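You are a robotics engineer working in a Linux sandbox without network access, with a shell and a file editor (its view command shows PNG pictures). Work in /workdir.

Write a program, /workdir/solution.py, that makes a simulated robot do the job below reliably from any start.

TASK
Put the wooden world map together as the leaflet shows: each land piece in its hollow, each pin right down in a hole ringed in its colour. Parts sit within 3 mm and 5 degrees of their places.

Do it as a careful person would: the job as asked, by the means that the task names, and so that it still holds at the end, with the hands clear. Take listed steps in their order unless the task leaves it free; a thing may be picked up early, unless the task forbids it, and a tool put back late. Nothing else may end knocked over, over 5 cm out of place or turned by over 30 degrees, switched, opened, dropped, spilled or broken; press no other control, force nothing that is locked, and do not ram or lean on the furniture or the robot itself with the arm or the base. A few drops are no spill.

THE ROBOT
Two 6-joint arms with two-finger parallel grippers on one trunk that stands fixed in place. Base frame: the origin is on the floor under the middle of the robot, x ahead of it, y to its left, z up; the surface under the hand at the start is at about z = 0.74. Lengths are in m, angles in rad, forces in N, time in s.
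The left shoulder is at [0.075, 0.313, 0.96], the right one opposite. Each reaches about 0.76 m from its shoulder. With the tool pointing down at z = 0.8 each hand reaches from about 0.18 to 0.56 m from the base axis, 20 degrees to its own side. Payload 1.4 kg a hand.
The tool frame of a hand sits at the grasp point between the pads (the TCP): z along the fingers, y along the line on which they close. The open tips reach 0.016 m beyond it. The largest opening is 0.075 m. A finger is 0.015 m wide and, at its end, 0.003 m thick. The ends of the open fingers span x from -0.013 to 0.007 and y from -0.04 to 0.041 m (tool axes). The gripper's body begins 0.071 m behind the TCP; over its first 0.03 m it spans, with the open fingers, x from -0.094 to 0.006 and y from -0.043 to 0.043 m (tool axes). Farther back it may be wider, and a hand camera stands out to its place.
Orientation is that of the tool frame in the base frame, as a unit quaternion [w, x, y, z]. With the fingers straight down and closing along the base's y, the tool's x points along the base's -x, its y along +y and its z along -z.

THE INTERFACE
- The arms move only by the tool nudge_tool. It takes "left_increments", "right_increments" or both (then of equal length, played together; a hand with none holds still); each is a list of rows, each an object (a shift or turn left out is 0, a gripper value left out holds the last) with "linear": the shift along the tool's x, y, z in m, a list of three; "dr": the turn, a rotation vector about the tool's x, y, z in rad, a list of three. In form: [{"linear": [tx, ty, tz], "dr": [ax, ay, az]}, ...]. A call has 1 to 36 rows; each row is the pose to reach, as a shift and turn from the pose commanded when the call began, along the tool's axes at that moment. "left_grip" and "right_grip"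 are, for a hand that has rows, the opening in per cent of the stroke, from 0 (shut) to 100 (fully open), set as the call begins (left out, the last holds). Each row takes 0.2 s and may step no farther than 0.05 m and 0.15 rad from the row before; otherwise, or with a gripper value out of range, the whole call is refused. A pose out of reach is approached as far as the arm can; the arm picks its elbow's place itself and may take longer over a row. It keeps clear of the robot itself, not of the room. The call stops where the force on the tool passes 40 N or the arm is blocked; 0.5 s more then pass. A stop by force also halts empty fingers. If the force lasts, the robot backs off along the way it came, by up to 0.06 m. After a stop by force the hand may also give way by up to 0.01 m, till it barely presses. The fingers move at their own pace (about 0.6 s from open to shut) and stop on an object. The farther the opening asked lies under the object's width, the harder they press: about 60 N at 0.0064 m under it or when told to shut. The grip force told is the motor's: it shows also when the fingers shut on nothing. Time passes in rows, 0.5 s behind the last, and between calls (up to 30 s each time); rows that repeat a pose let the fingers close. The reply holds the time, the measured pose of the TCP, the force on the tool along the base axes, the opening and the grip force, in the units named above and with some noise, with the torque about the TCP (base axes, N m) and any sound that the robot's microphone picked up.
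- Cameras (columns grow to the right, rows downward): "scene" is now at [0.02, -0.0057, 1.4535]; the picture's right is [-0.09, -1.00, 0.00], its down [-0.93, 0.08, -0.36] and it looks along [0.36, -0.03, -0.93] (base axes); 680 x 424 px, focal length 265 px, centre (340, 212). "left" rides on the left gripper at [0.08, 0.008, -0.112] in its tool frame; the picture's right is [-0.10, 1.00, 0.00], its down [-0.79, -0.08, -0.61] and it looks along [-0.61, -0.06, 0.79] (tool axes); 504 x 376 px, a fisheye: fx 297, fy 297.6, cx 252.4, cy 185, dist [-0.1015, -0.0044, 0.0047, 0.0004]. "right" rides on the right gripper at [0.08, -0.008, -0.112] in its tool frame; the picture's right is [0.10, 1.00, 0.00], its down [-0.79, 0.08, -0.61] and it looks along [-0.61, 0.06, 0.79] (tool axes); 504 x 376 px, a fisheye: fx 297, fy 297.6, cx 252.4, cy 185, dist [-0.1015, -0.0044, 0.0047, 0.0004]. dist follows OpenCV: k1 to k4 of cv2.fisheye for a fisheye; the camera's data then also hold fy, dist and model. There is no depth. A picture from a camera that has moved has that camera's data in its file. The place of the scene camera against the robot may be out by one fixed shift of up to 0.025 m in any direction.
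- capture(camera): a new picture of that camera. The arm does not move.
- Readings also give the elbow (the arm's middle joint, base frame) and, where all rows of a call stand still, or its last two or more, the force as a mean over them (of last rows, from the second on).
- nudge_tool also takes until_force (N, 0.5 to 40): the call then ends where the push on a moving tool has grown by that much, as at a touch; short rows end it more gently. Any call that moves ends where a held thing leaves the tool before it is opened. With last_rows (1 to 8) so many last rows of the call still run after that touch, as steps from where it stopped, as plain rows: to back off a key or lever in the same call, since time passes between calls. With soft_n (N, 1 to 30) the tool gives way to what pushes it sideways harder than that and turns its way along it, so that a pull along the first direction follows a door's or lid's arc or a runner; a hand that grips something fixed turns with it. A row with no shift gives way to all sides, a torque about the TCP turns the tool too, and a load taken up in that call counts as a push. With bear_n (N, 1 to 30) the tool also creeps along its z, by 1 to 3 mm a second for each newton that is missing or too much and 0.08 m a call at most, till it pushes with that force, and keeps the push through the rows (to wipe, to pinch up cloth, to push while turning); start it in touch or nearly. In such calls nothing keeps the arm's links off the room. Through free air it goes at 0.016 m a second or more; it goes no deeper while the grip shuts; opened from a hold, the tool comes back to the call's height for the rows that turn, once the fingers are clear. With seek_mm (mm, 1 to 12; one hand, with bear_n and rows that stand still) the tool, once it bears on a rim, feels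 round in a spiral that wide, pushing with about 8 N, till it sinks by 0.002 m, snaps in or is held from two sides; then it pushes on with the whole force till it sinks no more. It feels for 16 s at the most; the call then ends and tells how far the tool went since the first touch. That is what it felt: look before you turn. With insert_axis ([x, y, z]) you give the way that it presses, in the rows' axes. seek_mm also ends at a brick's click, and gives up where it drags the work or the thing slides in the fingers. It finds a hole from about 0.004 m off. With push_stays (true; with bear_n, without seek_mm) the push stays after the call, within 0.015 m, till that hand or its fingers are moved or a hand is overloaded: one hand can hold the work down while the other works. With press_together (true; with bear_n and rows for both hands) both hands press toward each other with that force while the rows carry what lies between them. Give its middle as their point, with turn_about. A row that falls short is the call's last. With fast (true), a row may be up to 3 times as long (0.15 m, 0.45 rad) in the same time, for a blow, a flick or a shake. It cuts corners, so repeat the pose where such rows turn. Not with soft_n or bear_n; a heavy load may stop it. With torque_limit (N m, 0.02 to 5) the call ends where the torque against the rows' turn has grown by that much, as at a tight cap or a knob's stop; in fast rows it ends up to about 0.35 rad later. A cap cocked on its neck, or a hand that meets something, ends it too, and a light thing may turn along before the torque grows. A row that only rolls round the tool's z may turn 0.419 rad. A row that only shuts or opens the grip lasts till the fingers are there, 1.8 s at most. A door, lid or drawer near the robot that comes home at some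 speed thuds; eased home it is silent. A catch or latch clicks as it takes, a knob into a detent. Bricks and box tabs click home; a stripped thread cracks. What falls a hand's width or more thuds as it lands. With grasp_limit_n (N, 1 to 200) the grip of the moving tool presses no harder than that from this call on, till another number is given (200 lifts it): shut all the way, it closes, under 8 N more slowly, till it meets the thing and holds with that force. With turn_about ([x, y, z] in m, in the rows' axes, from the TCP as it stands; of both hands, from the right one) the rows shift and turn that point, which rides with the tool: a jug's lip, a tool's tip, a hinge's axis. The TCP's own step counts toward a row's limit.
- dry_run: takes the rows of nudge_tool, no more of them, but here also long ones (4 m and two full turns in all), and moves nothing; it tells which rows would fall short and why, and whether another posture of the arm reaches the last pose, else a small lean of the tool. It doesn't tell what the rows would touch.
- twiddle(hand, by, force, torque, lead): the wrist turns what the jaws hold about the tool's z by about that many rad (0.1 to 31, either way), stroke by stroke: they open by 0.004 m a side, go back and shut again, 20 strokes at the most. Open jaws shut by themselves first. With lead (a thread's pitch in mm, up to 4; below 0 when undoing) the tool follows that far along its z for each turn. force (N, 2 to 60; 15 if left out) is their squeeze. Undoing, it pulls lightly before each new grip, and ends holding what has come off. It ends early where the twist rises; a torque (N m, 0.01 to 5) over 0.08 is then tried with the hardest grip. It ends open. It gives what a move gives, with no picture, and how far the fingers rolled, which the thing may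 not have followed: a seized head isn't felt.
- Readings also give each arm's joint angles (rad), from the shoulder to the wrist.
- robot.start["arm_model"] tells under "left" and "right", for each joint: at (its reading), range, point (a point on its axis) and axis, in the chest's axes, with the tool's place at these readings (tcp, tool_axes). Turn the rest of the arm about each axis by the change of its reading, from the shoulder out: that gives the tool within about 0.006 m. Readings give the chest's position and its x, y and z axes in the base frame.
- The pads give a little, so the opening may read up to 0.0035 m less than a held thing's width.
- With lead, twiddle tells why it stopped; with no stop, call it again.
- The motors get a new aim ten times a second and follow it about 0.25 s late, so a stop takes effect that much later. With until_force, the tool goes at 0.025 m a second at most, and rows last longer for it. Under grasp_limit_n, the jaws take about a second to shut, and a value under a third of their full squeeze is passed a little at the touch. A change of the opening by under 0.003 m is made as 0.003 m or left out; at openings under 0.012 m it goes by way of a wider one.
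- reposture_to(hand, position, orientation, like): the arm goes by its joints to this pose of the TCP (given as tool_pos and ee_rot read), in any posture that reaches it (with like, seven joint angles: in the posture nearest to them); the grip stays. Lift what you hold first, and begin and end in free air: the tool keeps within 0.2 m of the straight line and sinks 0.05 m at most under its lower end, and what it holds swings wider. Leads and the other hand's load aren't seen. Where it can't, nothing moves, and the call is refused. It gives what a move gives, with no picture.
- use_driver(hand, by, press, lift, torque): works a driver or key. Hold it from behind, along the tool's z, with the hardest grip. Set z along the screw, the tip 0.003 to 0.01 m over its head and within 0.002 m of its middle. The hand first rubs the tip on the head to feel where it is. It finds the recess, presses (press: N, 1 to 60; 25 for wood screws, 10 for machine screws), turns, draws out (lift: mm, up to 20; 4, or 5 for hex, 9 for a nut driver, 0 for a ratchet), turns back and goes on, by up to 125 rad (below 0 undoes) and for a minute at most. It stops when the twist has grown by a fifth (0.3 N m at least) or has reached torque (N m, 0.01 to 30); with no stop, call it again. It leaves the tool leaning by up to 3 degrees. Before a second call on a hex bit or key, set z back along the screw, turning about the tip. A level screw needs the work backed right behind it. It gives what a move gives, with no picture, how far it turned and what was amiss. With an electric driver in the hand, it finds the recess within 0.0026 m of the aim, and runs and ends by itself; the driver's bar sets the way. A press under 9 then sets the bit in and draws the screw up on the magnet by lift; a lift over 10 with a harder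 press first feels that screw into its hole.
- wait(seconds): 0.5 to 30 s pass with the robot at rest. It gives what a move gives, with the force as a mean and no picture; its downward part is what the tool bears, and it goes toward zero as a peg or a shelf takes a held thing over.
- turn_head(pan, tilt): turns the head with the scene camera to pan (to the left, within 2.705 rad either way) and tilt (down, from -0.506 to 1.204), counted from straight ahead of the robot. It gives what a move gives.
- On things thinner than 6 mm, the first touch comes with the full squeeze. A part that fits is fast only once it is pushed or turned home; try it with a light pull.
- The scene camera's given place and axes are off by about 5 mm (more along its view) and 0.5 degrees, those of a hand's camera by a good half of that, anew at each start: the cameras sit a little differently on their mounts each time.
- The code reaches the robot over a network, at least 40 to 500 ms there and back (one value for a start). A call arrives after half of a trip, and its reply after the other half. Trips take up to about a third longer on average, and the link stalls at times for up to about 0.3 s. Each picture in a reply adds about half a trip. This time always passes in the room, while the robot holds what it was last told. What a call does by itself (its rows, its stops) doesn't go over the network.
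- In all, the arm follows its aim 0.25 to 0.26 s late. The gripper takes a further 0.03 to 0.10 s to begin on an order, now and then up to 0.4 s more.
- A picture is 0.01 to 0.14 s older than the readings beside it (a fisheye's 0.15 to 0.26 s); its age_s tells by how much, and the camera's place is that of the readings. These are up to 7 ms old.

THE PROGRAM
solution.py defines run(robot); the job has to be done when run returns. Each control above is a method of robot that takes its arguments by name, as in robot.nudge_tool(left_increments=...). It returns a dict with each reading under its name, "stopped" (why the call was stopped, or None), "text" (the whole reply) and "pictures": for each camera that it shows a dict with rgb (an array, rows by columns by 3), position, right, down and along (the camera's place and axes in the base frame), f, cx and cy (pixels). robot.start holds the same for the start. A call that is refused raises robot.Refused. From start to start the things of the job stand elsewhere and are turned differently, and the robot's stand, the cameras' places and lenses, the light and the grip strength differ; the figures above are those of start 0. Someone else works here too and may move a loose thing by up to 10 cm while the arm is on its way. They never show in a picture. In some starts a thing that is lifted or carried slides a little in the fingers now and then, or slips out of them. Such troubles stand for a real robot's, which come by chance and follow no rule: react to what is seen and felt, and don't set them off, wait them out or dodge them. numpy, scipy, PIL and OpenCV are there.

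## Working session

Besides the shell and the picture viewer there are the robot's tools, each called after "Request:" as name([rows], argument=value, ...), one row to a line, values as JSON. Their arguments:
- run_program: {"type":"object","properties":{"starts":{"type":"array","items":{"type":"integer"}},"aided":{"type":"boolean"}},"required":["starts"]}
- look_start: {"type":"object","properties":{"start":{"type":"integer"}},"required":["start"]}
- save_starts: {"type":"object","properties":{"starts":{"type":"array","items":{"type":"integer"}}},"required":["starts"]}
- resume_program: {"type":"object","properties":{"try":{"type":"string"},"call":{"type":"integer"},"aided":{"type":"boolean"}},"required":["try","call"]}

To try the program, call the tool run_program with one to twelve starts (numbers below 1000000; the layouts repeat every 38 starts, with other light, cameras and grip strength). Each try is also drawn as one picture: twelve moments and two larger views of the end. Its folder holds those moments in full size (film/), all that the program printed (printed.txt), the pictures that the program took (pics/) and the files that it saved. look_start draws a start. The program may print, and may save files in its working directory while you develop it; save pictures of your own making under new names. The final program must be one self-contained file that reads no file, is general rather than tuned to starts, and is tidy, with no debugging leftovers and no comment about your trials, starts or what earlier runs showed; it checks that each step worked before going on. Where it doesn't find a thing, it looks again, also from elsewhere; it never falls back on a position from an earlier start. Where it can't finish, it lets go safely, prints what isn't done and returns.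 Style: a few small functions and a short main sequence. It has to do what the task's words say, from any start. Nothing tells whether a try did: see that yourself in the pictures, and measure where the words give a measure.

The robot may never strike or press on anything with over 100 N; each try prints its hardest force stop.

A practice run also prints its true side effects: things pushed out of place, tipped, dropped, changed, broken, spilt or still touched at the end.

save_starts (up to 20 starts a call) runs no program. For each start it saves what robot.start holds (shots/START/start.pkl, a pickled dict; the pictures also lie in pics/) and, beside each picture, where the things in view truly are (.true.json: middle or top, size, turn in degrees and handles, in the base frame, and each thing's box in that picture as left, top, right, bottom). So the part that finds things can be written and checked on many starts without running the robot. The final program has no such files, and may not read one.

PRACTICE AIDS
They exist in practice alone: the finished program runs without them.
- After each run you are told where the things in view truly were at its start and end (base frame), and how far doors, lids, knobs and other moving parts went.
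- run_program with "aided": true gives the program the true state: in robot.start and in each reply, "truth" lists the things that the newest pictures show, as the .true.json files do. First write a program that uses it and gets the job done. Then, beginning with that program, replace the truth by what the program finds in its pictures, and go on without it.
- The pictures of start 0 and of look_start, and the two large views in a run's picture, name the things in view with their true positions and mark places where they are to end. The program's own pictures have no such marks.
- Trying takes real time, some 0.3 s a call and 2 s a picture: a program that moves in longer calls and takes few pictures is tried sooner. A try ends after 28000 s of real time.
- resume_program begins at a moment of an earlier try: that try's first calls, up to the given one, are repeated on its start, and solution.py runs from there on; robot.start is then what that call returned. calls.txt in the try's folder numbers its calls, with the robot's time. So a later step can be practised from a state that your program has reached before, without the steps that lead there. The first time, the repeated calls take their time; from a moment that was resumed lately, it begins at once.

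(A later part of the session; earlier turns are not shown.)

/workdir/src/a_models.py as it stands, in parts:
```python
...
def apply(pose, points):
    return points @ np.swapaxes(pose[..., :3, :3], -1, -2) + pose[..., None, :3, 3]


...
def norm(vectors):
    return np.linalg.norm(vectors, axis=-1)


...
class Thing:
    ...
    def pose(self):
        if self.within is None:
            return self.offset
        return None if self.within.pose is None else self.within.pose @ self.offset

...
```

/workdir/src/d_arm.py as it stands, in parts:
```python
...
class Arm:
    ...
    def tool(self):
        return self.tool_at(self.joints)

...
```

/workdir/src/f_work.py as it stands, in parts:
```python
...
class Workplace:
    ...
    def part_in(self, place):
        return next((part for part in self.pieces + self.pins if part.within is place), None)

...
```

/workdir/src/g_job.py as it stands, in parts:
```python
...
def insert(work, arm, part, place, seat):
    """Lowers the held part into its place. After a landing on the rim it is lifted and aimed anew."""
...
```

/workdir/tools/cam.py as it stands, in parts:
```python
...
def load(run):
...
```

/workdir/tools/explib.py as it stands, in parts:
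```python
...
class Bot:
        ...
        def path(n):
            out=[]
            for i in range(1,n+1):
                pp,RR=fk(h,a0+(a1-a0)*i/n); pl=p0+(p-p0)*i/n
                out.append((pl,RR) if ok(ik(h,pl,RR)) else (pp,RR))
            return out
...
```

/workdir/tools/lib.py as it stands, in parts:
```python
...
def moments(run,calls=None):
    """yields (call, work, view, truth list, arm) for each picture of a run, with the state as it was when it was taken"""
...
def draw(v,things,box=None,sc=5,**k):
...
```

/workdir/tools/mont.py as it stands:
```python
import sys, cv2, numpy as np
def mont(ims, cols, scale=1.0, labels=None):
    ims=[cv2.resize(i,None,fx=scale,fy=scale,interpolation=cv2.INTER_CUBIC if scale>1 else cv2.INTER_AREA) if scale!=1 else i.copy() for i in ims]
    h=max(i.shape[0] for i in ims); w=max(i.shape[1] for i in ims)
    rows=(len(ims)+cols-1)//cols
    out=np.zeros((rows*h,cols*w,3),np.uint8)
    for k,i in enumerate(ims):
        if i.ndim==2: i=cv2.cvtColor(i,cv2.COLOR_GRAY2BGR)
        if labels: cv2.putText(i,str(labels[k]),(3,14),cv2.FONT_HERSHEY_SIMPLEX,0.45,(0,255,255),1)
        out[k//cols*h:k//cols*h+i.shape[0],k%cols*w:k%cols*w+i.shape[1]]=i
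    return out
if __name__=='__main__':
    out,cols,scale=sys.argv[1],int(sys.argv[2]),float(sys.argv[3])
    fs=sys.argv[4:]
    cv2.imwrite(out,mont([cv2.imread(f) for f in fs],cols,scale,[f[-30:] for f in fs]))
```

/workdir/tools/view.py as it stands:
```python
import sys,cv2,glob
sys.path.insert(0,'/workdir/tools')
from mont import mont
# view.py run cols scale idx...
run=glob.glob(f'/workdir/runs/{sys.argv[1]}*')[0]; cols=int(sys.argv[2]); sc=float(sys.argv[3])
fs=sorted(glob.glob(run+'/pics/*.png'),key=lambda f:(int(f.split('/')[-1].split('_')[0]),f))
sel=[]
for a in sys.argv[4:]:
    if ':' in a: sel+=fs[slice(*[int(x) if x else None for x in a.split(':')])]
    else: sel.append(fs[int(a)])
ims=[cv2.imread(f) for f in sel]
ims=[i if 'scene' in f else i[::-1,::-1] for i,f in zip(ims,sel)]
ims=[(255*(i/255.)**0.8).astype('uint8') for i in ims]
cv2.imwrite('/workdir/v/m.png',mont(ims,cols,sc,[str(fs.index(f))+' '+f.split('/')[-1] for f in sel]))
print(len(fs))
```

```bash
cd /workdir && sed -n '40,60p;190,256p' runs/017_start3/printed.txt | grep -v "candidate" | cut -c1-180; echo ======20;  sed -n '66,90p' runs/017_start20/printed.txt | grep -v "candidate"| cut -c1-180
```

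```text
   [79 p35 t203] INSERT Greenland [2.03 0.71 1.8 ] [ 9.35 -1.04  3.89] [-1.1 -1.   4.5] T[0.459, -0.096] [0.757, 0.772] t0
   [83 p36 t209]   refresh board 0.85 [ 0.25  0.37  0.36 -2.11  0.36  0.06]
   [83 p36 t209]   refresh Greenland 1.00 [  1.08  -2.12  -0.81  -8.93  -0.59 -14.21]
   [83 p36 t209] CHECK Greenland [ 0.09 -0.41 -0.84] [ -8.93  -0.61 -10.32] T[0.458, -0.097] [0.754, 0.768] t0
   [83 p36 t209] BRING South America hollow cpu 17
   [86 p37 t223] plan South America left to hollow [ 0.33 -0.09] cost 0.56 hold 80 lean 0.00
   [88 p38 t227]   refresh South America 0.00 [ 0.  0.  0.  0. -0. -0.]
   [88 p38 t227] SETBACK the South America is no longer where it was
   [91 p39 t233] plan South America left to hollow [ 0.33 -0.09] cost 0.57 hold 80 lean 0.00
   [93 p40 t237]   refresh South America 1.00 [-0.85 -0.16 -3.52 -3.6   5.4  -2.15]
   [94 p40 t239] at [-0.24 -0.04 -0.83 -2.89 -1.73 -3.85] [-0.8  0.6  0.4]
   [95 p41 t239]   refresh South America 1.00 [ 0.21  0.99 -0.17  0.95  1.52  2.7 ]
   [96 p41 t241] at [ 0.02 -0.61 -1.25 -2.76 -2.14  0.58] [ 0.  -0.3 -0.4]
   [97 p41 t243] width 50.4 48.6
   [98 p42 t243]   refresh South America 1.00 [ 0.87  0.29  0.28 -2.84  2.3  -3.01]
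   [101 p43 t251]   refresh South America 0.94 [  0.23  -0.39   0.66  -5.39 -17.56   0.75]
   [101 p43 t251]   refresh board 1.00 [ 0.58 -1.04  1.06  0.93 -4.51 -0.15]
   [232 p92 t488] BRING blue pin hole in Australia cpu 21
   [232 p92 t488] plan blue pin left to hole in Australia [ 0.32 -0.32] cost 1.80 hold 14 lean 0.88
   [235 p93 t502]   refresh pin holder 0.67 [ -0.1    0.92  -3.7  -11.82  -5.4   -3.58]
   [235 p93 t502]   refresh blue pin 1.00 [-0.01 -0.25 -0.5   1.17 -0.48  0.01]
   [236 p93 t504] at [-2.65  1.    0.23  1.32 -3.56  0.31] [0.  0.4 0.3]
   [237 p94 t504]   refresh pin holder 0.72 [ 1.02  0.84 -0.03 -0.59  4.44  8.41]
   [237 p94 t504]   refresh blue pin 1.00 [-0.23 -0.02 -0.1  -0.47  0.49  0.01]
   [239 p94 t507] at [-0.45  0.32 -0.09 -0.91 -3.04  4.7 ] [ 0.6 -0.3  0.3]
   [240 p94 t509] width 12.0 10.9
   [241 p95 t509]   refresh pin holder 0.82 [ 0.92  0.83 -0.14  2.73  6.28 18.08]
   [241 p95 t509]   refresh blue pin 1.00 [ 0.31  0.3   0.63 -0.33 -0.27  0.  ]
   [244 p96 t519]   refresh blue pin 1.00 [-0.87 -0.42  0.12  1.02 -1.52  0.  ]
   [244 p96 t519]   refresh board 0.75 [ 0.96  2.1   3.45  3.03 -9.09 -1.41]
   [244 p96 t519]   refresh Australia 0.28 [-0.59  0.99 -0.04 -0.39 -0.1  26.41]
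   [246 p97 t522]   refresh board 0.86 [ 0.92 -1.16 -0.12  5.22  1.68 -0.71]
   [246 p97 t522]   refresh Australia 0.41 [ 1.3   0.78  0.9   0.33 -1.98 27.08]
   [250 p99 t529]   refresh board 0.86 [ 1.46 -0.01  1.09 -0.12 -6.08  2.3 ]
   [250 p99 t529]   refresh Australia 0.38 [ 0.01  0.63  0.3   0.54 -2.07 20.65]
   [260 p103 t557] survey [('board', [0.381, -0.163]), ('leafl', [0.632, -0.157]), ('pin h', [0.535, 0.176]), ('Green', [0.465, -0.104]), ('South', [0.331, -0.088]), ('North', [0.4
   [270 p106 t597] survey [('board', [0.381, -0.163]), ('leafl', [0.632, -0.157]), ('pin h', [0.535, 0.176]), ('Green', [0.465, -0.104]), ('South', [0.331, -0.088]), ('North', [0.4
   [280 p109 t637] survey [('board', [0.381, -0.163]), ('leafl', [0.632, -0.157]), ('pin h', [0.535, 0.176]), ('Green', [0.465, -0.104]), ('South', [0.331, -0.088]), ('North', [0.4
   [322 p129 t738] SETBACK the hole in Australia is not to be seen
   [330 p130 t755]   streaks [32.06  3.93]
Traceback (most recent call last):
  File "solution.py", line 1487, in run
    try: _run(REC)
         ~~~~^^^^^
  File "solution.py", line 1419, in run
    place_pins(work)
    ~~~~~~~~~~^^^^^^
  File "solution.py", line 1391, in place_pins
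    bring(work, pin, hole)
    ~~~~~^^^^^^^^^^^^^^^^^
  File "solution.py", line 1472, in bring
    return _bring(work, part, goal)
  File "solution.py", line 1349, in bring
    move(work, part, goal)
    ~~~~^^^^^^^^^^^^^^^^^^
  File "solution.py", line 1296, in move
    arm, tool, width, place = first_leg(work.arms, height_map(work.things(but=part)), part, goal,
                              ~~~~~~~~~^^^^^^^^^^^^^^^^^^^^^^^^^^^^^^^^^^^^^^^^^^^^^^^^^^^^^^^^^^
  File "solution.py", line 880, in first_leg
    places, costs, onward = [goal], costs_at(goal.pose)[1][None], np.zeros(1)
                                    ~~~~~~~~^^^^^^^^^^^
  File "solution.py", line 877, in costs_at
    return [np.concatenate(x) for x in zip(*(grasp_costs(arm, heights, part, pose, holds) for arm in arms))]
                                       ~~~^^^^^^^^^^^^^^^^^^^^^^^^^^^^^^^^^^^^^^^^^^^^^^^^^^^^^^^^^^^^^^^^^
  File "solution.py", line 877, in <genexpr>
    return [np.concatenate(x) for x in zip(*(grasp_costs(arm, heights, part, pose, holds) for arm in arms))]
                                             ~~~~~~~~~~~^^^^^^^^^^^^^^^^^^^^^^^^^^^^^^^^^
  File "solution.py", line 857, in grasp_costs
    tools = alike_poses(part, pose) @ holds[0][:, None]
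            ~~~~~~~~~~~^^^^^^^^^^^^
  File "solution.py", line 846, in alike_poses
    if pose[2, 2] > 0.7:
       ~~~~^^^^^^
TypeError: 'NoneType' object is not subscriptable

                                                                                                                                                                                    
======20
   [92 p40 t201] INSERT South America [-0.62  0.66  1.16] [ 2.62 -4.23 -1.99] [-1.2  0.9  4.2] T[0.347, 0.093] [0.754, 0.771] t2
   [96 p41 t206]   refresh board 0.99 [ 0.26 -0.26  0.79 -0.53 -0.8  -1.34]
   [96 p41 t206]   refresh South America 1.00 [ -0.12   0.2   -0.35 -14.05  14.93   3.61]
   [96 p41 t206] CHECK South America [-0.73  0.7  -0.35] [-14.04  14.94   1.61] T[0.347, 0.093] [0.754, 0.768] t0
   [96 p41 t206] BRING North America hollow cpu 21
   [97 p41 t210] RESYNC [ 13.71   9.23   1.16  -1.48  -9.31 -33.4 ]
   [99 p42 t211] plan North America left to hollow [0.43 0.16] cost 0.19 hold 16 lean 0.01
   [100 p42 t212] RESYNC [ -21.13   10.94   36.66  -12.3     0.21 1352.6 ]
   [102 p43 t213]   refresh North America 0.96 [ 0.23  0.3  -1.34  0.11  3.39 -1.3 ]
   [106 p43 t217] at [   -4.35   -23.98   -71.58    21.39     6.96 -1351.74] [ 0.4 -0.1  0.2]
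   [106 p43 t217] SETBACK the fingers can't get down to the North America
   [108 p43 t223] RESYNC [ -34.09   12.83   79.36  -13.55   28.18 1396.8 ]
   [110 p44 t226] plan North America left to hollow [0.43 0.16] cost 0.19 hold 16 lean 0.01
   [111 p44 t228] RESYNC [ -38.12   -4.36   48.45    3.63    4.64 1688.76]
   [113 p45 t229]   refresh North America 0.97 [ 0.55  0.03 -1.36  0.59  2.96  0.16]
   [117 p45 t232] at [    0.9    -37.8    -82.19    -0.26    -5.25 -1688.6 ] [ 0.  -0.8  0.7]
   [117 p45 t232] SETBACK the fingers can't get down to the North America
   [119 p45 t238] RESYNC [ -28.32   -6.74   87.95   19.99   39.15 1685.76]
   [121 p46 t241] plan North America left to hollow [0.43 0.16] cost 0.20 hold 16 lean 0.00
```

```bash
cd /workdir && cat > /tmp/a.py <<'E'
import sys; sys.path.insert(0,'tools')
from lib import *
start,log=pickle.load(open('runs/017_start20/log.pkl','rb'))
st=pickle.load(open('runs/017_start20/states.pkl','rb'))
for i in range(94,112):
    n,k,o=log[i]
    print(i+1,n,len(k.get('left_increments',[])), np.array(o['left_joint angles']) if 'left_joint angles' in o else '',np.array(o.get('left_tool_pos',[]))*1000,o.get('stopped'), st[i+1]['arms'][0]['aim'] if i+1 in st else '', [x for x in o if x not in log[93][2]])
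    if n=='nudge_tool' and i in (96,99):
        for r in k['left_increments']: print('      ',np.array(r['linear'])*1000,np.array(r['dr']))
E
python /tmp/a.py; sed -n '95,103p' runs/017_start20/calls.txt | cut -c1-600; python tools/view.py 017_start20 4 0.7 41:45
```

```text
95 nudge_tool 11 [0.56 0.61 0.   1.64 0.85 1.55 0.34] [361.2  89.5 827.8] None  []
96 capture 0  [] None [-0.56  0.6   1.64  0.85 -0.02  0.34] ['taken']
97 nudge_tool 16 [-0.15 -0.15  0.    2.42  0.85  1.55  0.08] [225.  318.4 867.8] None  ['left hand out of reach, approached as far as the arm can']
       [0. 0. 0.] [-0.  0. -0.]
       [0. 0. 0.] [-0.  0. -0.]
       [  7.4   29.21 -11.47] [-0.   -0.   -0.04]
       [ 17.92  56.85 -21.73] [-0.01 -0.   -0.09]
       [ 31.29  82.59 -30.7 ] [-0.01 -0.   -0.13]
       [ 47.18 106.12 -38.32] [-0.01 -0.   -0.18]
       [ 65.26 127.21 -44.52] [-0.02 -0.   -0.22]
       [ 85.14 145.65 -49.27] [-0.02 -0.   -0.26]
       [106.43 161.32 -52.51] [-0.02 -0.   -0.31]
       [128.74 174.12 -54.23] [-0.03 -0.   -0.35]
       [151.65 184.03 -54.4 ] [-0.03 -0.   -0.4 ]
       [174.76 191.08 -53.  ] [-0.03 -0.   -0.44]
       [197.68 195.35 -50.05] [-0.03 -0.   -0.48]
       [197.68 195.35 -50.05] [-0.03 -0.   -0.48]
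       [197.68 195.35 -50.05] [-0.03 -0.   -0.48]
       [197.68 195.35 -50.05] [-0.03 -0.   -0.48]
98 nudge_tool 2 [-0.15 -0.15  0.    2.42  0.85  1.55  0.08] [225.1 318.3 867.7] None  ['left hand out of reach, approached as far as the arm can']
99 capture 0  [] None [ 0.2  -0.22  2.48  0.86 -0.02  0.07] ['taken']
100 nudge_tool 16 [-0.15 -0.16  0.    2.43  0.85  1.55  0.07] [224.8 318.6 867.3] None  ['left hand out of reach, approached as far as the arm can']
       [0. 0. 0.] [-0.  0. -0.]
       [0. 0. 0.] [-0.  0. -0.]
       [-0.73  1.6   3.48] [-0.    0.    0.13]
       [-2.01  3.09  6.94] [-0.    0.    0.26]
       [-3.84  4.38 10.39] [-0.    0.    0.38]
       [-6.19  5.4  13.84] [-0.    0.    0.51]
       [-9.01  6.07 17.27] [-0.    0.    0.64]
       [-12.26   6.31  20.68] [-0.    0.    0.77]
       [-15.88   6.07  24.09] [-0.    0.    0.89]
       [-19.81   5.28  27.47] [-0.    0.    1.02]
       [-23.96   3.91  30.84] [-0.    0.    1.15]
       [-28.26   1.91  34.2 ] [-0.    0.    1.28]
       [-32.63  -0.75  37.53] [-0.   0.   1.4]
       [-32.63  -0.75  37.53] [-0.   0.   1.4]
       [-32.63  -0.75  37.53] [-0.   0.   1.4]
       [-32.63  -0.75  37.53] [-0.   0.   1.4]
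101 nudge_tool 12 [-0.15 -0.16  0.    2.43  0.85  1.55  0.07] [225.  318.6 867.2] None  ['left hand out of reach, approached as far as the arm can']
102 capture 0  [] None [-0.03 -0.1   2.56  0.66 -0.01 -1.11] ['taken']
103 nudge_tool 4 [-0.15 -0.16  0.    2.43  0.85  1.55  0.07] [225.  318.6 867.2] None  ['left hand out of reach, approached as far as the arm can']
104 nudge_tool 2 [-0.15 -0.16  0.    2.43  0.85  1.55  0.07] [225.  318.6 867.2] None  ['left hand out of reach, approached as far as the arm can']
105 nudge_tool 2 [-0.15 -0.16  0.    2.43  0.85  1.55  0.07] [224.3 318.9 867.8] None  []
106 nudge_tool 2 [-0.15 -0.15  0.    2.43  0.85  1.55  0.07] [223.2 318.6 867.5] None  []
107 nudge_tool 16 [-0.3  -0.41  0.    2.28  1.23  1.55  1.31] [231.5 305.3 948.7] None  []
108 nudge_tool 6 [-0.24 -0.48  0.    2.32  1.25  1.56  1.44] [223.9 293.2 947.4] None  []
109 nudge_tool 12 [-0.23 -0.27  0.    2.46  0.92  1.56  0.33] [209.  318.4 879.5] None  ['left hand out of reach, approached as far as the arm can']
110 capture 0  [] None [ 0.21 -0.21  2.48  0.85 -0.02  0.07] ['taken']
111 nudge_tool 16 [-0.22 -0.27  0.    2.46  0.92  1.56  0.33] [208.6 317.7 879.2] None  ['left hand out of reach, approached as far as the arm can']
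112 nudge_tool 14 [-0.22 -0.27  0.    2.46  0.92  1.56  0.33] [208.6 317.7 879.2] None  ['left hand out of reach, approached as far as the arm can']
95 206.4 s nudge_tool
96 206.5 s capture
97 209.8 s nudge_tool
98 210.6 s nudge_tool
99 210.7 s capture
100 212.4 s nudge_tool
101 213.2 s nudge_tool
102 213.3 s capture
103 214.3 s nudge_tool
50
```

View /workdir/v/m.png

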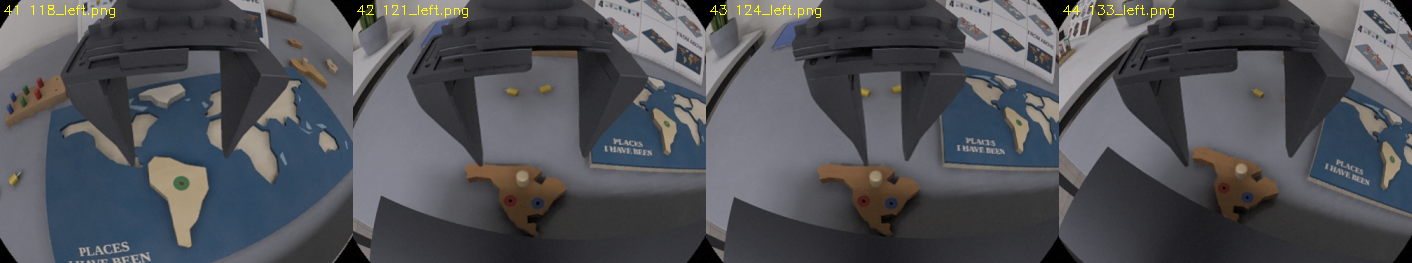

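```bash
cd /workdir && grep -n "Australia" runs/017_start3/printed.txt | grep -v "candidate\|survey" | head -40 | cut -c1-180; python tools/view.py 017_start3 4 0.7 56:62 96:102; cat > /tmp/b.py <<'E'
import pickle,glob,collections
for r in sorted(glob.glob('/workdir/runs/01[5-7]*')):
    try: start,log=pickle.load(open(r+'/log.pkl','rb'))
    except Exception: continue
    c=collections.defaultdict(list)
    for i,(n,k,o) in enumerate(log):
        if isinstance(o,dict):
            for x in o:
                if x not in start and x not in('taken','stopped','truth'): c[x].append(i+1)
    print(r,{k:v[:12] for k,v in c.items()})
E
python /tmp/b.py
```

```text
91:   [129 p54 t299] BRING Australia hollow cpu 19
93:   [133 p55 t316] plan Australia right to hollow [ 0.32 -0.31] cost 1.59 hold 219 lean 0.44
94:   [135 p56 t319]   refresh Australia 0.97 [ 0.88 -0.47 -8.75  0.96 -4.22  2.84]
96:   [138 p57 t323]   refresh Australia 0.90 [-0.93 -0.86  0.74 -2.05  1.49 -3.99]
99:   [144 p58 t330]   refresh Australia 0.93 [-0.55  0.02  0.28 -3.71  2.61 30.96]
100:   [147 p59 t338]   refresh Australia 0.80 [ 0.24  0.03  0.18  0.86 -7.76  3.07]
102:   [149 p60 t341]   refresh Australia 0.85 [ 0.13 -0.02  0.05  3.31  3.6   7.59]
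104:   [149 p60 t341] INSERT Australia [-0.16  1.62  8.03] [ 1.49 -5.65  2.97] [-0.1 -0.9 -0.1] T[0.32, -0.311] [0.764, 0.779] t1
105:   [151 p61 t344]   refresh Australia 0.87 [-0.22  0.02 -0.12 -2.06  0.82 -2.46]
107:   [151 p61 t344] INSERT Australia [-0.25  2.57  2.15] [  2.27  -1.98 -10.04] [-2.7 -1.  11.9] T[0.319, -0.31] [0.759, 0.773] t0
109:   [155 p62 t350]   refresh Australia 1.00 [   4.11    0.77    0.65   28.09 -124.     -9.43]
110:   [155 p62 t350] CHECK Australia [ 0.3  -1.55  0.83] [  27.46 -124.14  -19.46] T[0.32, -0.31] [0.753, 0.775] t8
190:   [232 p92 t488] BRING blue pin hole in Australia cpu 21
191:   [232 p92 t488] plan blue pin left to hole in Australia [ 0.32 -0.32] cost 1.80 hold 14 lean 0.88
203:   [244 p96 t519]   refresh Australia 0.28 [-0.59  0.99 -0.04 -0.39 -0.1  26.41]
205:   [246 p97 t522]   refresh Australia 0.41 [ 1.3   0.78  0.9   0.33 -1.98 27.08]
207:   [250 p99 t529]   refresh Australia 0.38 [ 0.01  0.63  0.3   0.54 -2.07 20.65]
211:   [322 p129 t738] SETBACK the hole in Australia is not to be seen
257:real 1089 s, cpu 31 s, setbacks 2 undone ['Australia', 'the green pin of South America', 'the red pin of North America', 'the blue pin of North America', 'the blue pin of Austr
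131
/workdir/runs/015_start1 {'left_mean force': [1, 2, 5, 6, 8, 10, 12, 14, 16, 18, 20, 23], 'right_mean force': [1, 2, 5, 6, 8, 10, 12, 14, 16, 18, 20, 23], "left joints allow a turn about the tool's z of": [1, 5, 6, 8, 10, 12, 14, 16, 18, 20, 22, 23], "right joints allow a turn about the tool's z of": [2, 24, 25, 27, 29, 31, 33, 35, 37, 39, 41, 42]}
/workdir/runs/015_start2 {'left_mean force': [1, 2, 6, 8, 10, 12, 14, 16, 18, 20, 23, 24], 'right_mean force': [1, 2, 6, 8, 10, 12, 14, 16, 18, 20, 23, 24], "left joints allow a turn about the tool's z of": [1, 5, 6, 8, 10, 12, 14, 16, 18, 20, 22, 23], "right joints allow a turn about the tool's z of": [2, 24, 26, 28, 30, 32, 34, 36, 38, 40, 41]}
/workdir/runs/015_start3 {'left_mean force': [1, 2, 6, 8, 10, 12, 14, 16, 18, 20, 23, 24], 'right_mean force': [1, 2, 6, 8, 10, 12, 14, 16, 18, 20, 23, 24], "left joints allow a turn about the tool's z of": [1, 5, 6, 8, 10, 12, 14, 16, 18, 20, 22, 23], "right joints allow a turn about the tool's z of": [2, 24, 26, 28, 30, 32, 34, 36, 38, 40, 41]}
/workdir/runs/015_start4 {'left_mean force': [1, 2, 5, 7, 9, 11, 13, 15, 17, 19, 21, 23], 'right_mean force': [1, 2, 5, 7, 9, 11, 13, 15, 17, 19, 21, 23], "left joints allow a turn about the tool's z of": [1, 5, 7, 9, 11, 13, 15, 17, 19, 21, 43, 45], "right joints allow a turn about the tool's z of": [2, 22, 23, 25, 27, 29, 31, 33, 35, 37, 39, 40]}
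/workdir/runs/016_start1 {"left joints allow a turn about the tool's z of": [1, 3, 5, 7, 9, 11, 13, 15, 17, 19, 21, 23]}
/workdir/runs/017_start1 {'left_mean force': [1, 2, 5, 6, 8, 10, 12, 14, 16, 18, 20, 23], 'right_mean force': [1, 2, 5, 6, 8, 10, 12, 14, 16, 18, 20, 23], "left joints allow a turn about the tool's z of": [1, 5, 6, 8, 10, 12, 14, 16, 18, 20, 22, 23], "right joints allow a turn about the tool's z of": [2, 24, 25, 27, 29, 31, 33, 35, 37, 39, 41, 42], 'stops so far': [291, 292, 294, 295, 296, 298, 299, 301, 303, 304, 305, 306], 'stopped in row 36 (left hand)': [291], 'left hand out of reach, approached as far as the arm can': [336, 340]}
/workdir/runs/017_start2 {'left_mean force': [1, 2, 6, 8, 10, 12, 14, 16, 18, 20, 23, 24], 'right_mean force': [1, 2, 6, 8, 10, 12, 14, 16, 18, 20, 23, 24], "left joints allow a turn about the tool's z of": [1, 5, 6, 8, 10, 12, 14, 16, 18, 20, 22, 23], "right joints allow a turn about the tool's z of": [2, 24, 26, 28, 30, 32, 34, 36, 38, 40, 41, 118], 'stops so far': [296, 297, 299, 300, 301, 303, 304, 306, 308, 309, 310, 312], 'stopped in row 36 (left hand)': [296]}
/workdir/runs/017_start20 {'left_mean force': [1, 2, 5, 7, 9, 11, 13, 15, 17, 19, 22, 24], 'right_mean force': [1, 2, 5, 7, 9, 11, 13, 15, 17, 19, 22, 24], "left joints allow a turn about the tool's z of": [1, 5, 7, 9, 11, 13, 15, 17, 19, 21, 22, 44], "right joints allow a turn about the tool's z of": [2, 23, 24, 26, 28, 30, 32, 34, 36, 38, 40, 41], 'left hand out of reach, approached as far as the arm can': [97, 98, 100, 101, 103, 104, 109, 111, 112, 114, 115, 118]}
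/workdir/runs/017_start3 {'left_mean force': [1, 2, 6, 8, 10, 12, 14, 16, 18, 20, 23, 24], 'right_mean force': [1, 2, 6, 8, 10, 12, 14, 16, 18, 20, 23, 24], "left joints allow a turn about the tool's z of": [1, 5, 6, 8, 10, 12, 14, 16, 18, 20, 22, 23], "right joints allow a turn about the tool's z of": [2, 24, 26, 28, 30, 32, 34, 36, 38, 40, 41, 64]}
/workdir/runs/017_start7 {'left_mean force': [1, 2, 6, 8, 10, 12, 14, 16, 18, 20, 22, 24], 'right_mean force': [1, 2, 6, 8, 10, 12, 14, 16, 18, 20, 22, 24], "left joints allow a turn about the tool's z of": [1, 5, 6, 8, 10, 12, 14, 16, 18, 20, 22, 44], "right joints allow a turn about the tool's z of": [2, 23, 24, 26, 28, 30, 32, 34, 36, 38, 40, 41]}
/workdir/runs/017_start8 {'left_mean force': [1, 2, 5, 7, 9, 11, 13, 15, 17, 19, 21, 23], 'right_mean force': [1, 2, 5, 7, 9, 11, 13, 15, 17, 19, 21, 23], "left joints allow a turn about the tool's z of": [1, 5, 7, 9, 11, 13, 15, 17, 19, 21, 43, 45], "right joints allow a turn about the tool's z of": [2, 22, 23, 25, 27, 29, 31, 33, 35, 37, 39, 40], 'stops so far': [260, 261, 263, 264, 265, 267, 268, 270, 272, 273, 274, 275], 'stopped in row 36 (left hand)': [260]}
```

View /workdir/v/m.png

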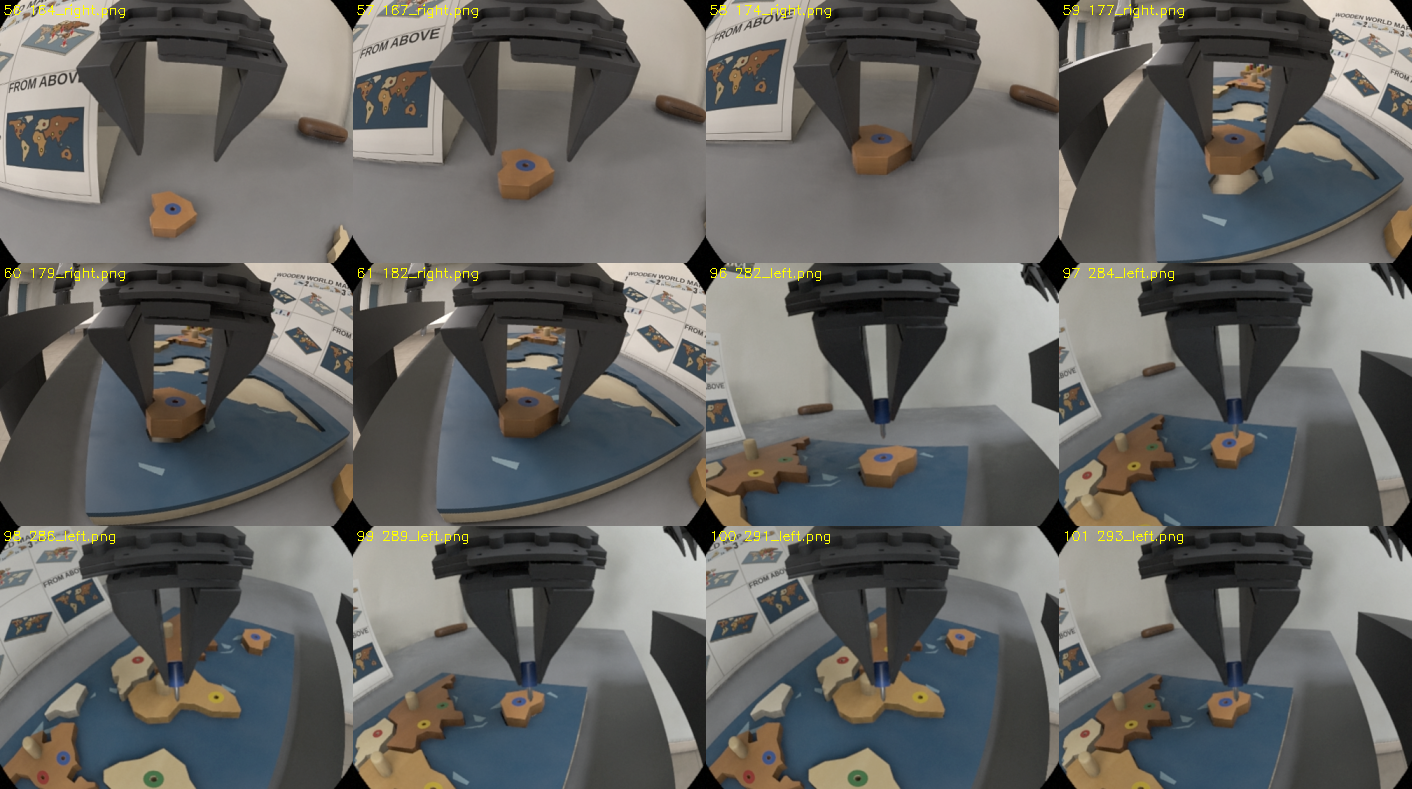

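```bash
cd /workdir && cat > /tmp/c.py <<'E'
import sys; sys.path.insert(0,'tools')
from lib import *
for r in ['017_start1','017_start2','017_start7','017_start8']:
    print(r); last=None
    for call,w,v,T,a in moments(r):
        h=[t for t in T if t['name']=='pin holder']
        if h and (h[0]['centre'],h[0]['yaw'],h[0]['tilt'])!=last: last=(h[0]['centre'],h[0]['yaw'],h[0]['tilt']); print('   ',call,'holder',last)
        p=a and w.part_in(a)
        if isinstance(p,Pin):
            t=[t for t in T if t['name'].startswith(p.colour+' map')]
            if t:
                t=min(t,key=lambda t:norm(np.array(t['centre'])-p.pose[:3,3])); c=apply(p.pose,np.array([[0,0,.003]]))[0]
                print(call,p.colour,'est-true',(c-t['centre'])*1000,'tilt',t['tilt'],'est tilt %.1f'%np.degrees(np.arccos(min(1,p.pose[2,2]))),'lean %.0f'%np.degrees(np.arccos(-a.tool[2,2])),'w %.1f'%(a.opening*1000))
print(t)
E
python /tmp/c.py
```

```text
017_start1
    9 holder ([0.597, 0.195, 0.749], -62.0, 0)
264 blue est-true [-3.01  2.45  0.01] tilt 1 est tilt 0.5 lean 35 w 10.6
266 blue est-true [-4.16  2.15 -0.36] tilt 1 est tilt 0.6 lean 35 w 10.6
268 blue est-true [-4.8   1.32 -1.25] tilt 0 est tilt 1.1 lean 35 w 10.6
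271 blue est-true [-5.46  1.59 -0.37] tilt 0 est tilt 0.9 lean 35 w 10.6
286 green est-true [-1.08  2.93 -1.33] tilt 0 est tilt 1.1 lean 50 w 10.6
288 green est-true [-1.86  2.74 -0.93] tilt 1 est tilt 0.8 lean 50 w 10.6
290 green est-true [-2.01  3.02 -1.88] tilt 1 est tilt 1.3 lean 51 w 10.6
293 green est-true [-4.14  1.86 -1.52] tilt 0 est tilt 2.1 lean 52 w 10.6
311 yellow est-true [-2.71  5.05 -2.22] tilt 5 est tilt 0.9 lean 35 w 10.6
313 yellow est-true [-3.17  5.35 -0.9 ] tilt 4 est tilt 0.9 lean 35 w 10.6
315 yellow est-true [-2.56  5.14 -1.8 ] tilt 4 est tilt 1.1 lean 35 w 10.6
318 yellow est-true [ 1.05 -6.02 -9.93] tilt 3 est tilt 10.2 lean 34 w 10.4
335 yellow est-true [-2.64  4.79 -3.78] tilt 1 est tilt 1.3 lean 26 w 10.6
337 yellow est-true [-0.81 -5.59 -6.1 ] tilt 33 est tilt 2.0 lean 16 w 10.6
339 yellow est-true [ 0.35 -7.36 -7.51] tilt 34 est tilt 1.3 lean 16 w 10.6
342 yellow est-true [  3.92  -9.82 -12.79] tilt 67 est tilt 3.5 lean 15 w 10.6
017_start2
225 blue est-true [-1.    1.99 -2.65] tilt 1 est tilt 0.4 lean 26 w 10.5
227 blue est-true [-0.41  2.11 -2.5 ] tilt 1 est tilt 0.6 lean 26 w 10.5
267 blue est-true [-3.09  1.9   8.62] tilt 1 est tilt 0.4 lean 45 w 10.5
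269 blue est-true [-5.03  3.1   8.22] tilt 7 est tilt 2.1 lean 47 w 10.5
291 blue est-true [-1.34  6.54  1.23] tilt 2 est tilt 1.2 lean 51 w 10.5
293 blue est-true [-0.38  6.83  0.65] tilt 2 est tilt 0.3 lean 50 w 10.5
295 blue est-true [ 0.05  5.06 -0.4 ] tilt 6 est tilt 0.9 lean 51 w 10.5
298 blue est-true [-3.54  4.42  0.6 ] tilt 4 est tilt 1.2 lean 51 w 10.7
314 green est-true [-0.59  4.45 -2.99] tilt 1 est tilt 0.4 lean 26 w 10.4
316 green est-true [-1.54  3.8  -3.16] tilt 1 est tilt 0.3 lean 26 w 10.4
318 green est-true [-2.25  3.6  -4.23] tilt 0 est tilt 0.7 lean 26 w 10.4
321 green est-true [-2.55  4.42 -4.32] tilt 0 est tilt 0.5 lean 26 w 10.5
338 yellow est-true [-2.26  4.54 -2.63] tilt 1 est tilt 0.5 lean 17 w 10.7
340 yellow est-true [-3.05  4.59 -3.5 ] tilt 1 est tilt 0.4 lean 17 w 10.7
342 yellow est-true [-2.39  4.41 -4.31] tilt 0 est tilt 0.1 lean 17 w 10.7
345 yellow est-true [-3.06  4.41 -3.73] tilt 1 est tilt 0.9 lean 16 w 10.7
362 yellow est-true [-4.68  4.55 -0.81] tilt 0 est tilt 0.8 lean 1 w 10.7
364 yellow est-true [-4.48  4.82  0.1 ] tilt 1 est tilt 0.2 lean 0 w 10.7
366 yellow est-true [-4.86  4.3  -0.75] tilt 1 est tilt 0.1 lean 0 w 10.7
369 yellow est-true [-4.25  5.14 -0.57] tilt 0 est tilt 0.6 lean 0 w 10.7
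384 red est-true [-3.47  6.9  -3.31] tilt 1 est tilt 0.4 lean 17 w 10.5
386 red est-true [-3.63  6.53 -3.21] tilt 1 est tilt 0.2 lean 17 w 10.5
388 red est-true [-3.4   6.65 -3.95] tilt 0 est tilt 0.2 lean 17 w 10.5
391 red est-true [-4.07  6.65 -3.81] tilt 0 est tilt 0.8 lean 16 w 10.5
405 green est-true [-6.61  3.77 -1.76] tilt 2 est tilt 0.8 lean 1 w 10.5
407 green est-true [-5.98  3.74 -1.6 ] tilt 1 est tilt 0.0 lean 0 w 10.5
409 green est-true [-5.24  3.46 -2.04] tilt 1 est tilt 0.2 lean 0 w 10.5
412 green est-true [-6.38  3.92 -1.4 ] tilt 1 est tilt 0.3 lean 0 w 10.5
428 blue est-true [-6.55  5.06 -4.6 ] tilt 1 est tilt 0.4 lean 0 w 10.7
430 blue est-true [-6.48  5.4  -3.99] tilt 1 est tilt 0.6 lean 0 w 10.7
432 blue est-true [-6.35  4.98 -4.27] tilt 1 est tilt 0.1 lean 0 w 10.7
435 blue est-true [-5.46  5.91 -3.96] tilt 1 est tilt 0.2 lean 0 w 10.7
452 red est-true [-8.11  5.95 -1.68] tilt 1 est tilt 1.1 lean 1 w 10.5
454 red est-true [-7.22  6.11 -2.55] tilt 0 est tilt 0.3 lean 0 w 10.5
456 red est-true [-7.4   5.74 -2.93] tilt 0 est tilt 0.1 lean 0 w 10.5
459 red est-true [-7.51  5.21 -2.25] tilt 0 est tilt 0.2 lean 0 w 10.5
017_start7
    7 holder ([0.571, 0.252, 0.749], -103.0, 0)
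216 blue est-true [-11.55  -5.86   0.65] tilt 1 est tilt 0.6 lean 27 w 10.9
269 blue est-true [-8.65 -7.23 -0.53] tilt 91 est tilt 90.6 lean 26 w 29.1
303 blue est-true [-10.68  -5.85   6.46] tilt 0 est tilt 0.4 lean 45 w 10.9
017_start8
    8 holder ([0.559, 0.226, 0.749], -85.0, 0)
232 blue est-true [-2.6  -2.4  -0.62] tilt 1 est tilt 0.3 lean 35 w 10.4
234 blue est-true [-2.47 -2.8   0.25] tilt 1 est tilt 0.9 lean 35 w 10.4
236 blue est-true [-4.34 -3.76 -1.63] tilt 0 est tilt 1.0 lean 35 w 10.4
239 blue est-true [-4.53 -2.63 -1.77] tilt 1 est tilt 0.7 lean 34 w 10.4
255 green est-true [-2.93 -4.83 -1.35] tilt 1 est tilt 1.4 lean 51 w 10.4
257 green est-true [-2.7  -5.   -0.88] tilt 1 est tilt 0.9 lean 51 w 10.4
259 green est-true [-2.55 -4.41 -1.78] tilt 0 est tilt 1.1 lean 51 w 10.4
262 green est-true [-2.5  -3.99 -1.62] tilt 0 est tilt 1.2 lean 51 w 10.8
279 yellow est-true [-2.76 -4.16 -1.8 ] tilt 1 est tilt 0.7 lean 35 w 10.4
281 yellow est-true [-3.52 -3.85 -1.13] tilt 1 est tilt 0.7 lean 35 w 10.4
283 yellow est-true [-2.89 -4.12 -1.91] tilt 1 est tilt 1.0 lean 35 w 10.4
286 yellow est-true [-2.31 -2.61 -2.78] tilt 1 est tilt 0.1 lean 35 w 10.4
301 yellow est-true [-0.25 -1.07 -1.76] tilt 1 est tilt 1.2 lean 1 w 10.4
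303 yellow est-true [ 0.41 -1.02 -1.32] tilt 1 est tilt 1.4 lean 1 w 10.4
{'name': 'yellow map pin', 'centre': [0.342, -0.133, 0.791], 'size': [0.012, 0.012, 0.03], 'yaw': -121.0, 'tilt': 1, 'foot_top_z': [0.776, 0.806]}
```

```bash
cd /workdir && cat > tools/t_hand.py <<'E'
import sys; sys.path.insert(0,'/workdir/tools')
from lib import *
from mont import mont
ims=[];names=[]
for a in sys.argv[1:]:
    r,cs=a.split(':')
    for call,w,v,T,arm in moments(r,set(map(int,cs.split(',')))):
        p=w.part_in(arm) or min([p for p in w.pins if p.pose is not None],key=lambda p:norm(p.pose[:3,3]-arm.tool[:3,3]))
        ims.append(draw(v,[(p,p.pose)],box=45,sc=3)[::-1,::-1]); names.append(r[-3:]+' %d'%call)
cv2.imwrite('/workdir/v/m.png',mont(ims,6,1,names))
E
python tools/t_hand.py 017_start1:264,268,286,290,308,311,313,315,332,335 017_start2:222,225,227,263,267,269,291,295,362,366,428,432 017_start7:216,303 017_start8:301,303,279,283,234,236
```

```text
(no output)
```

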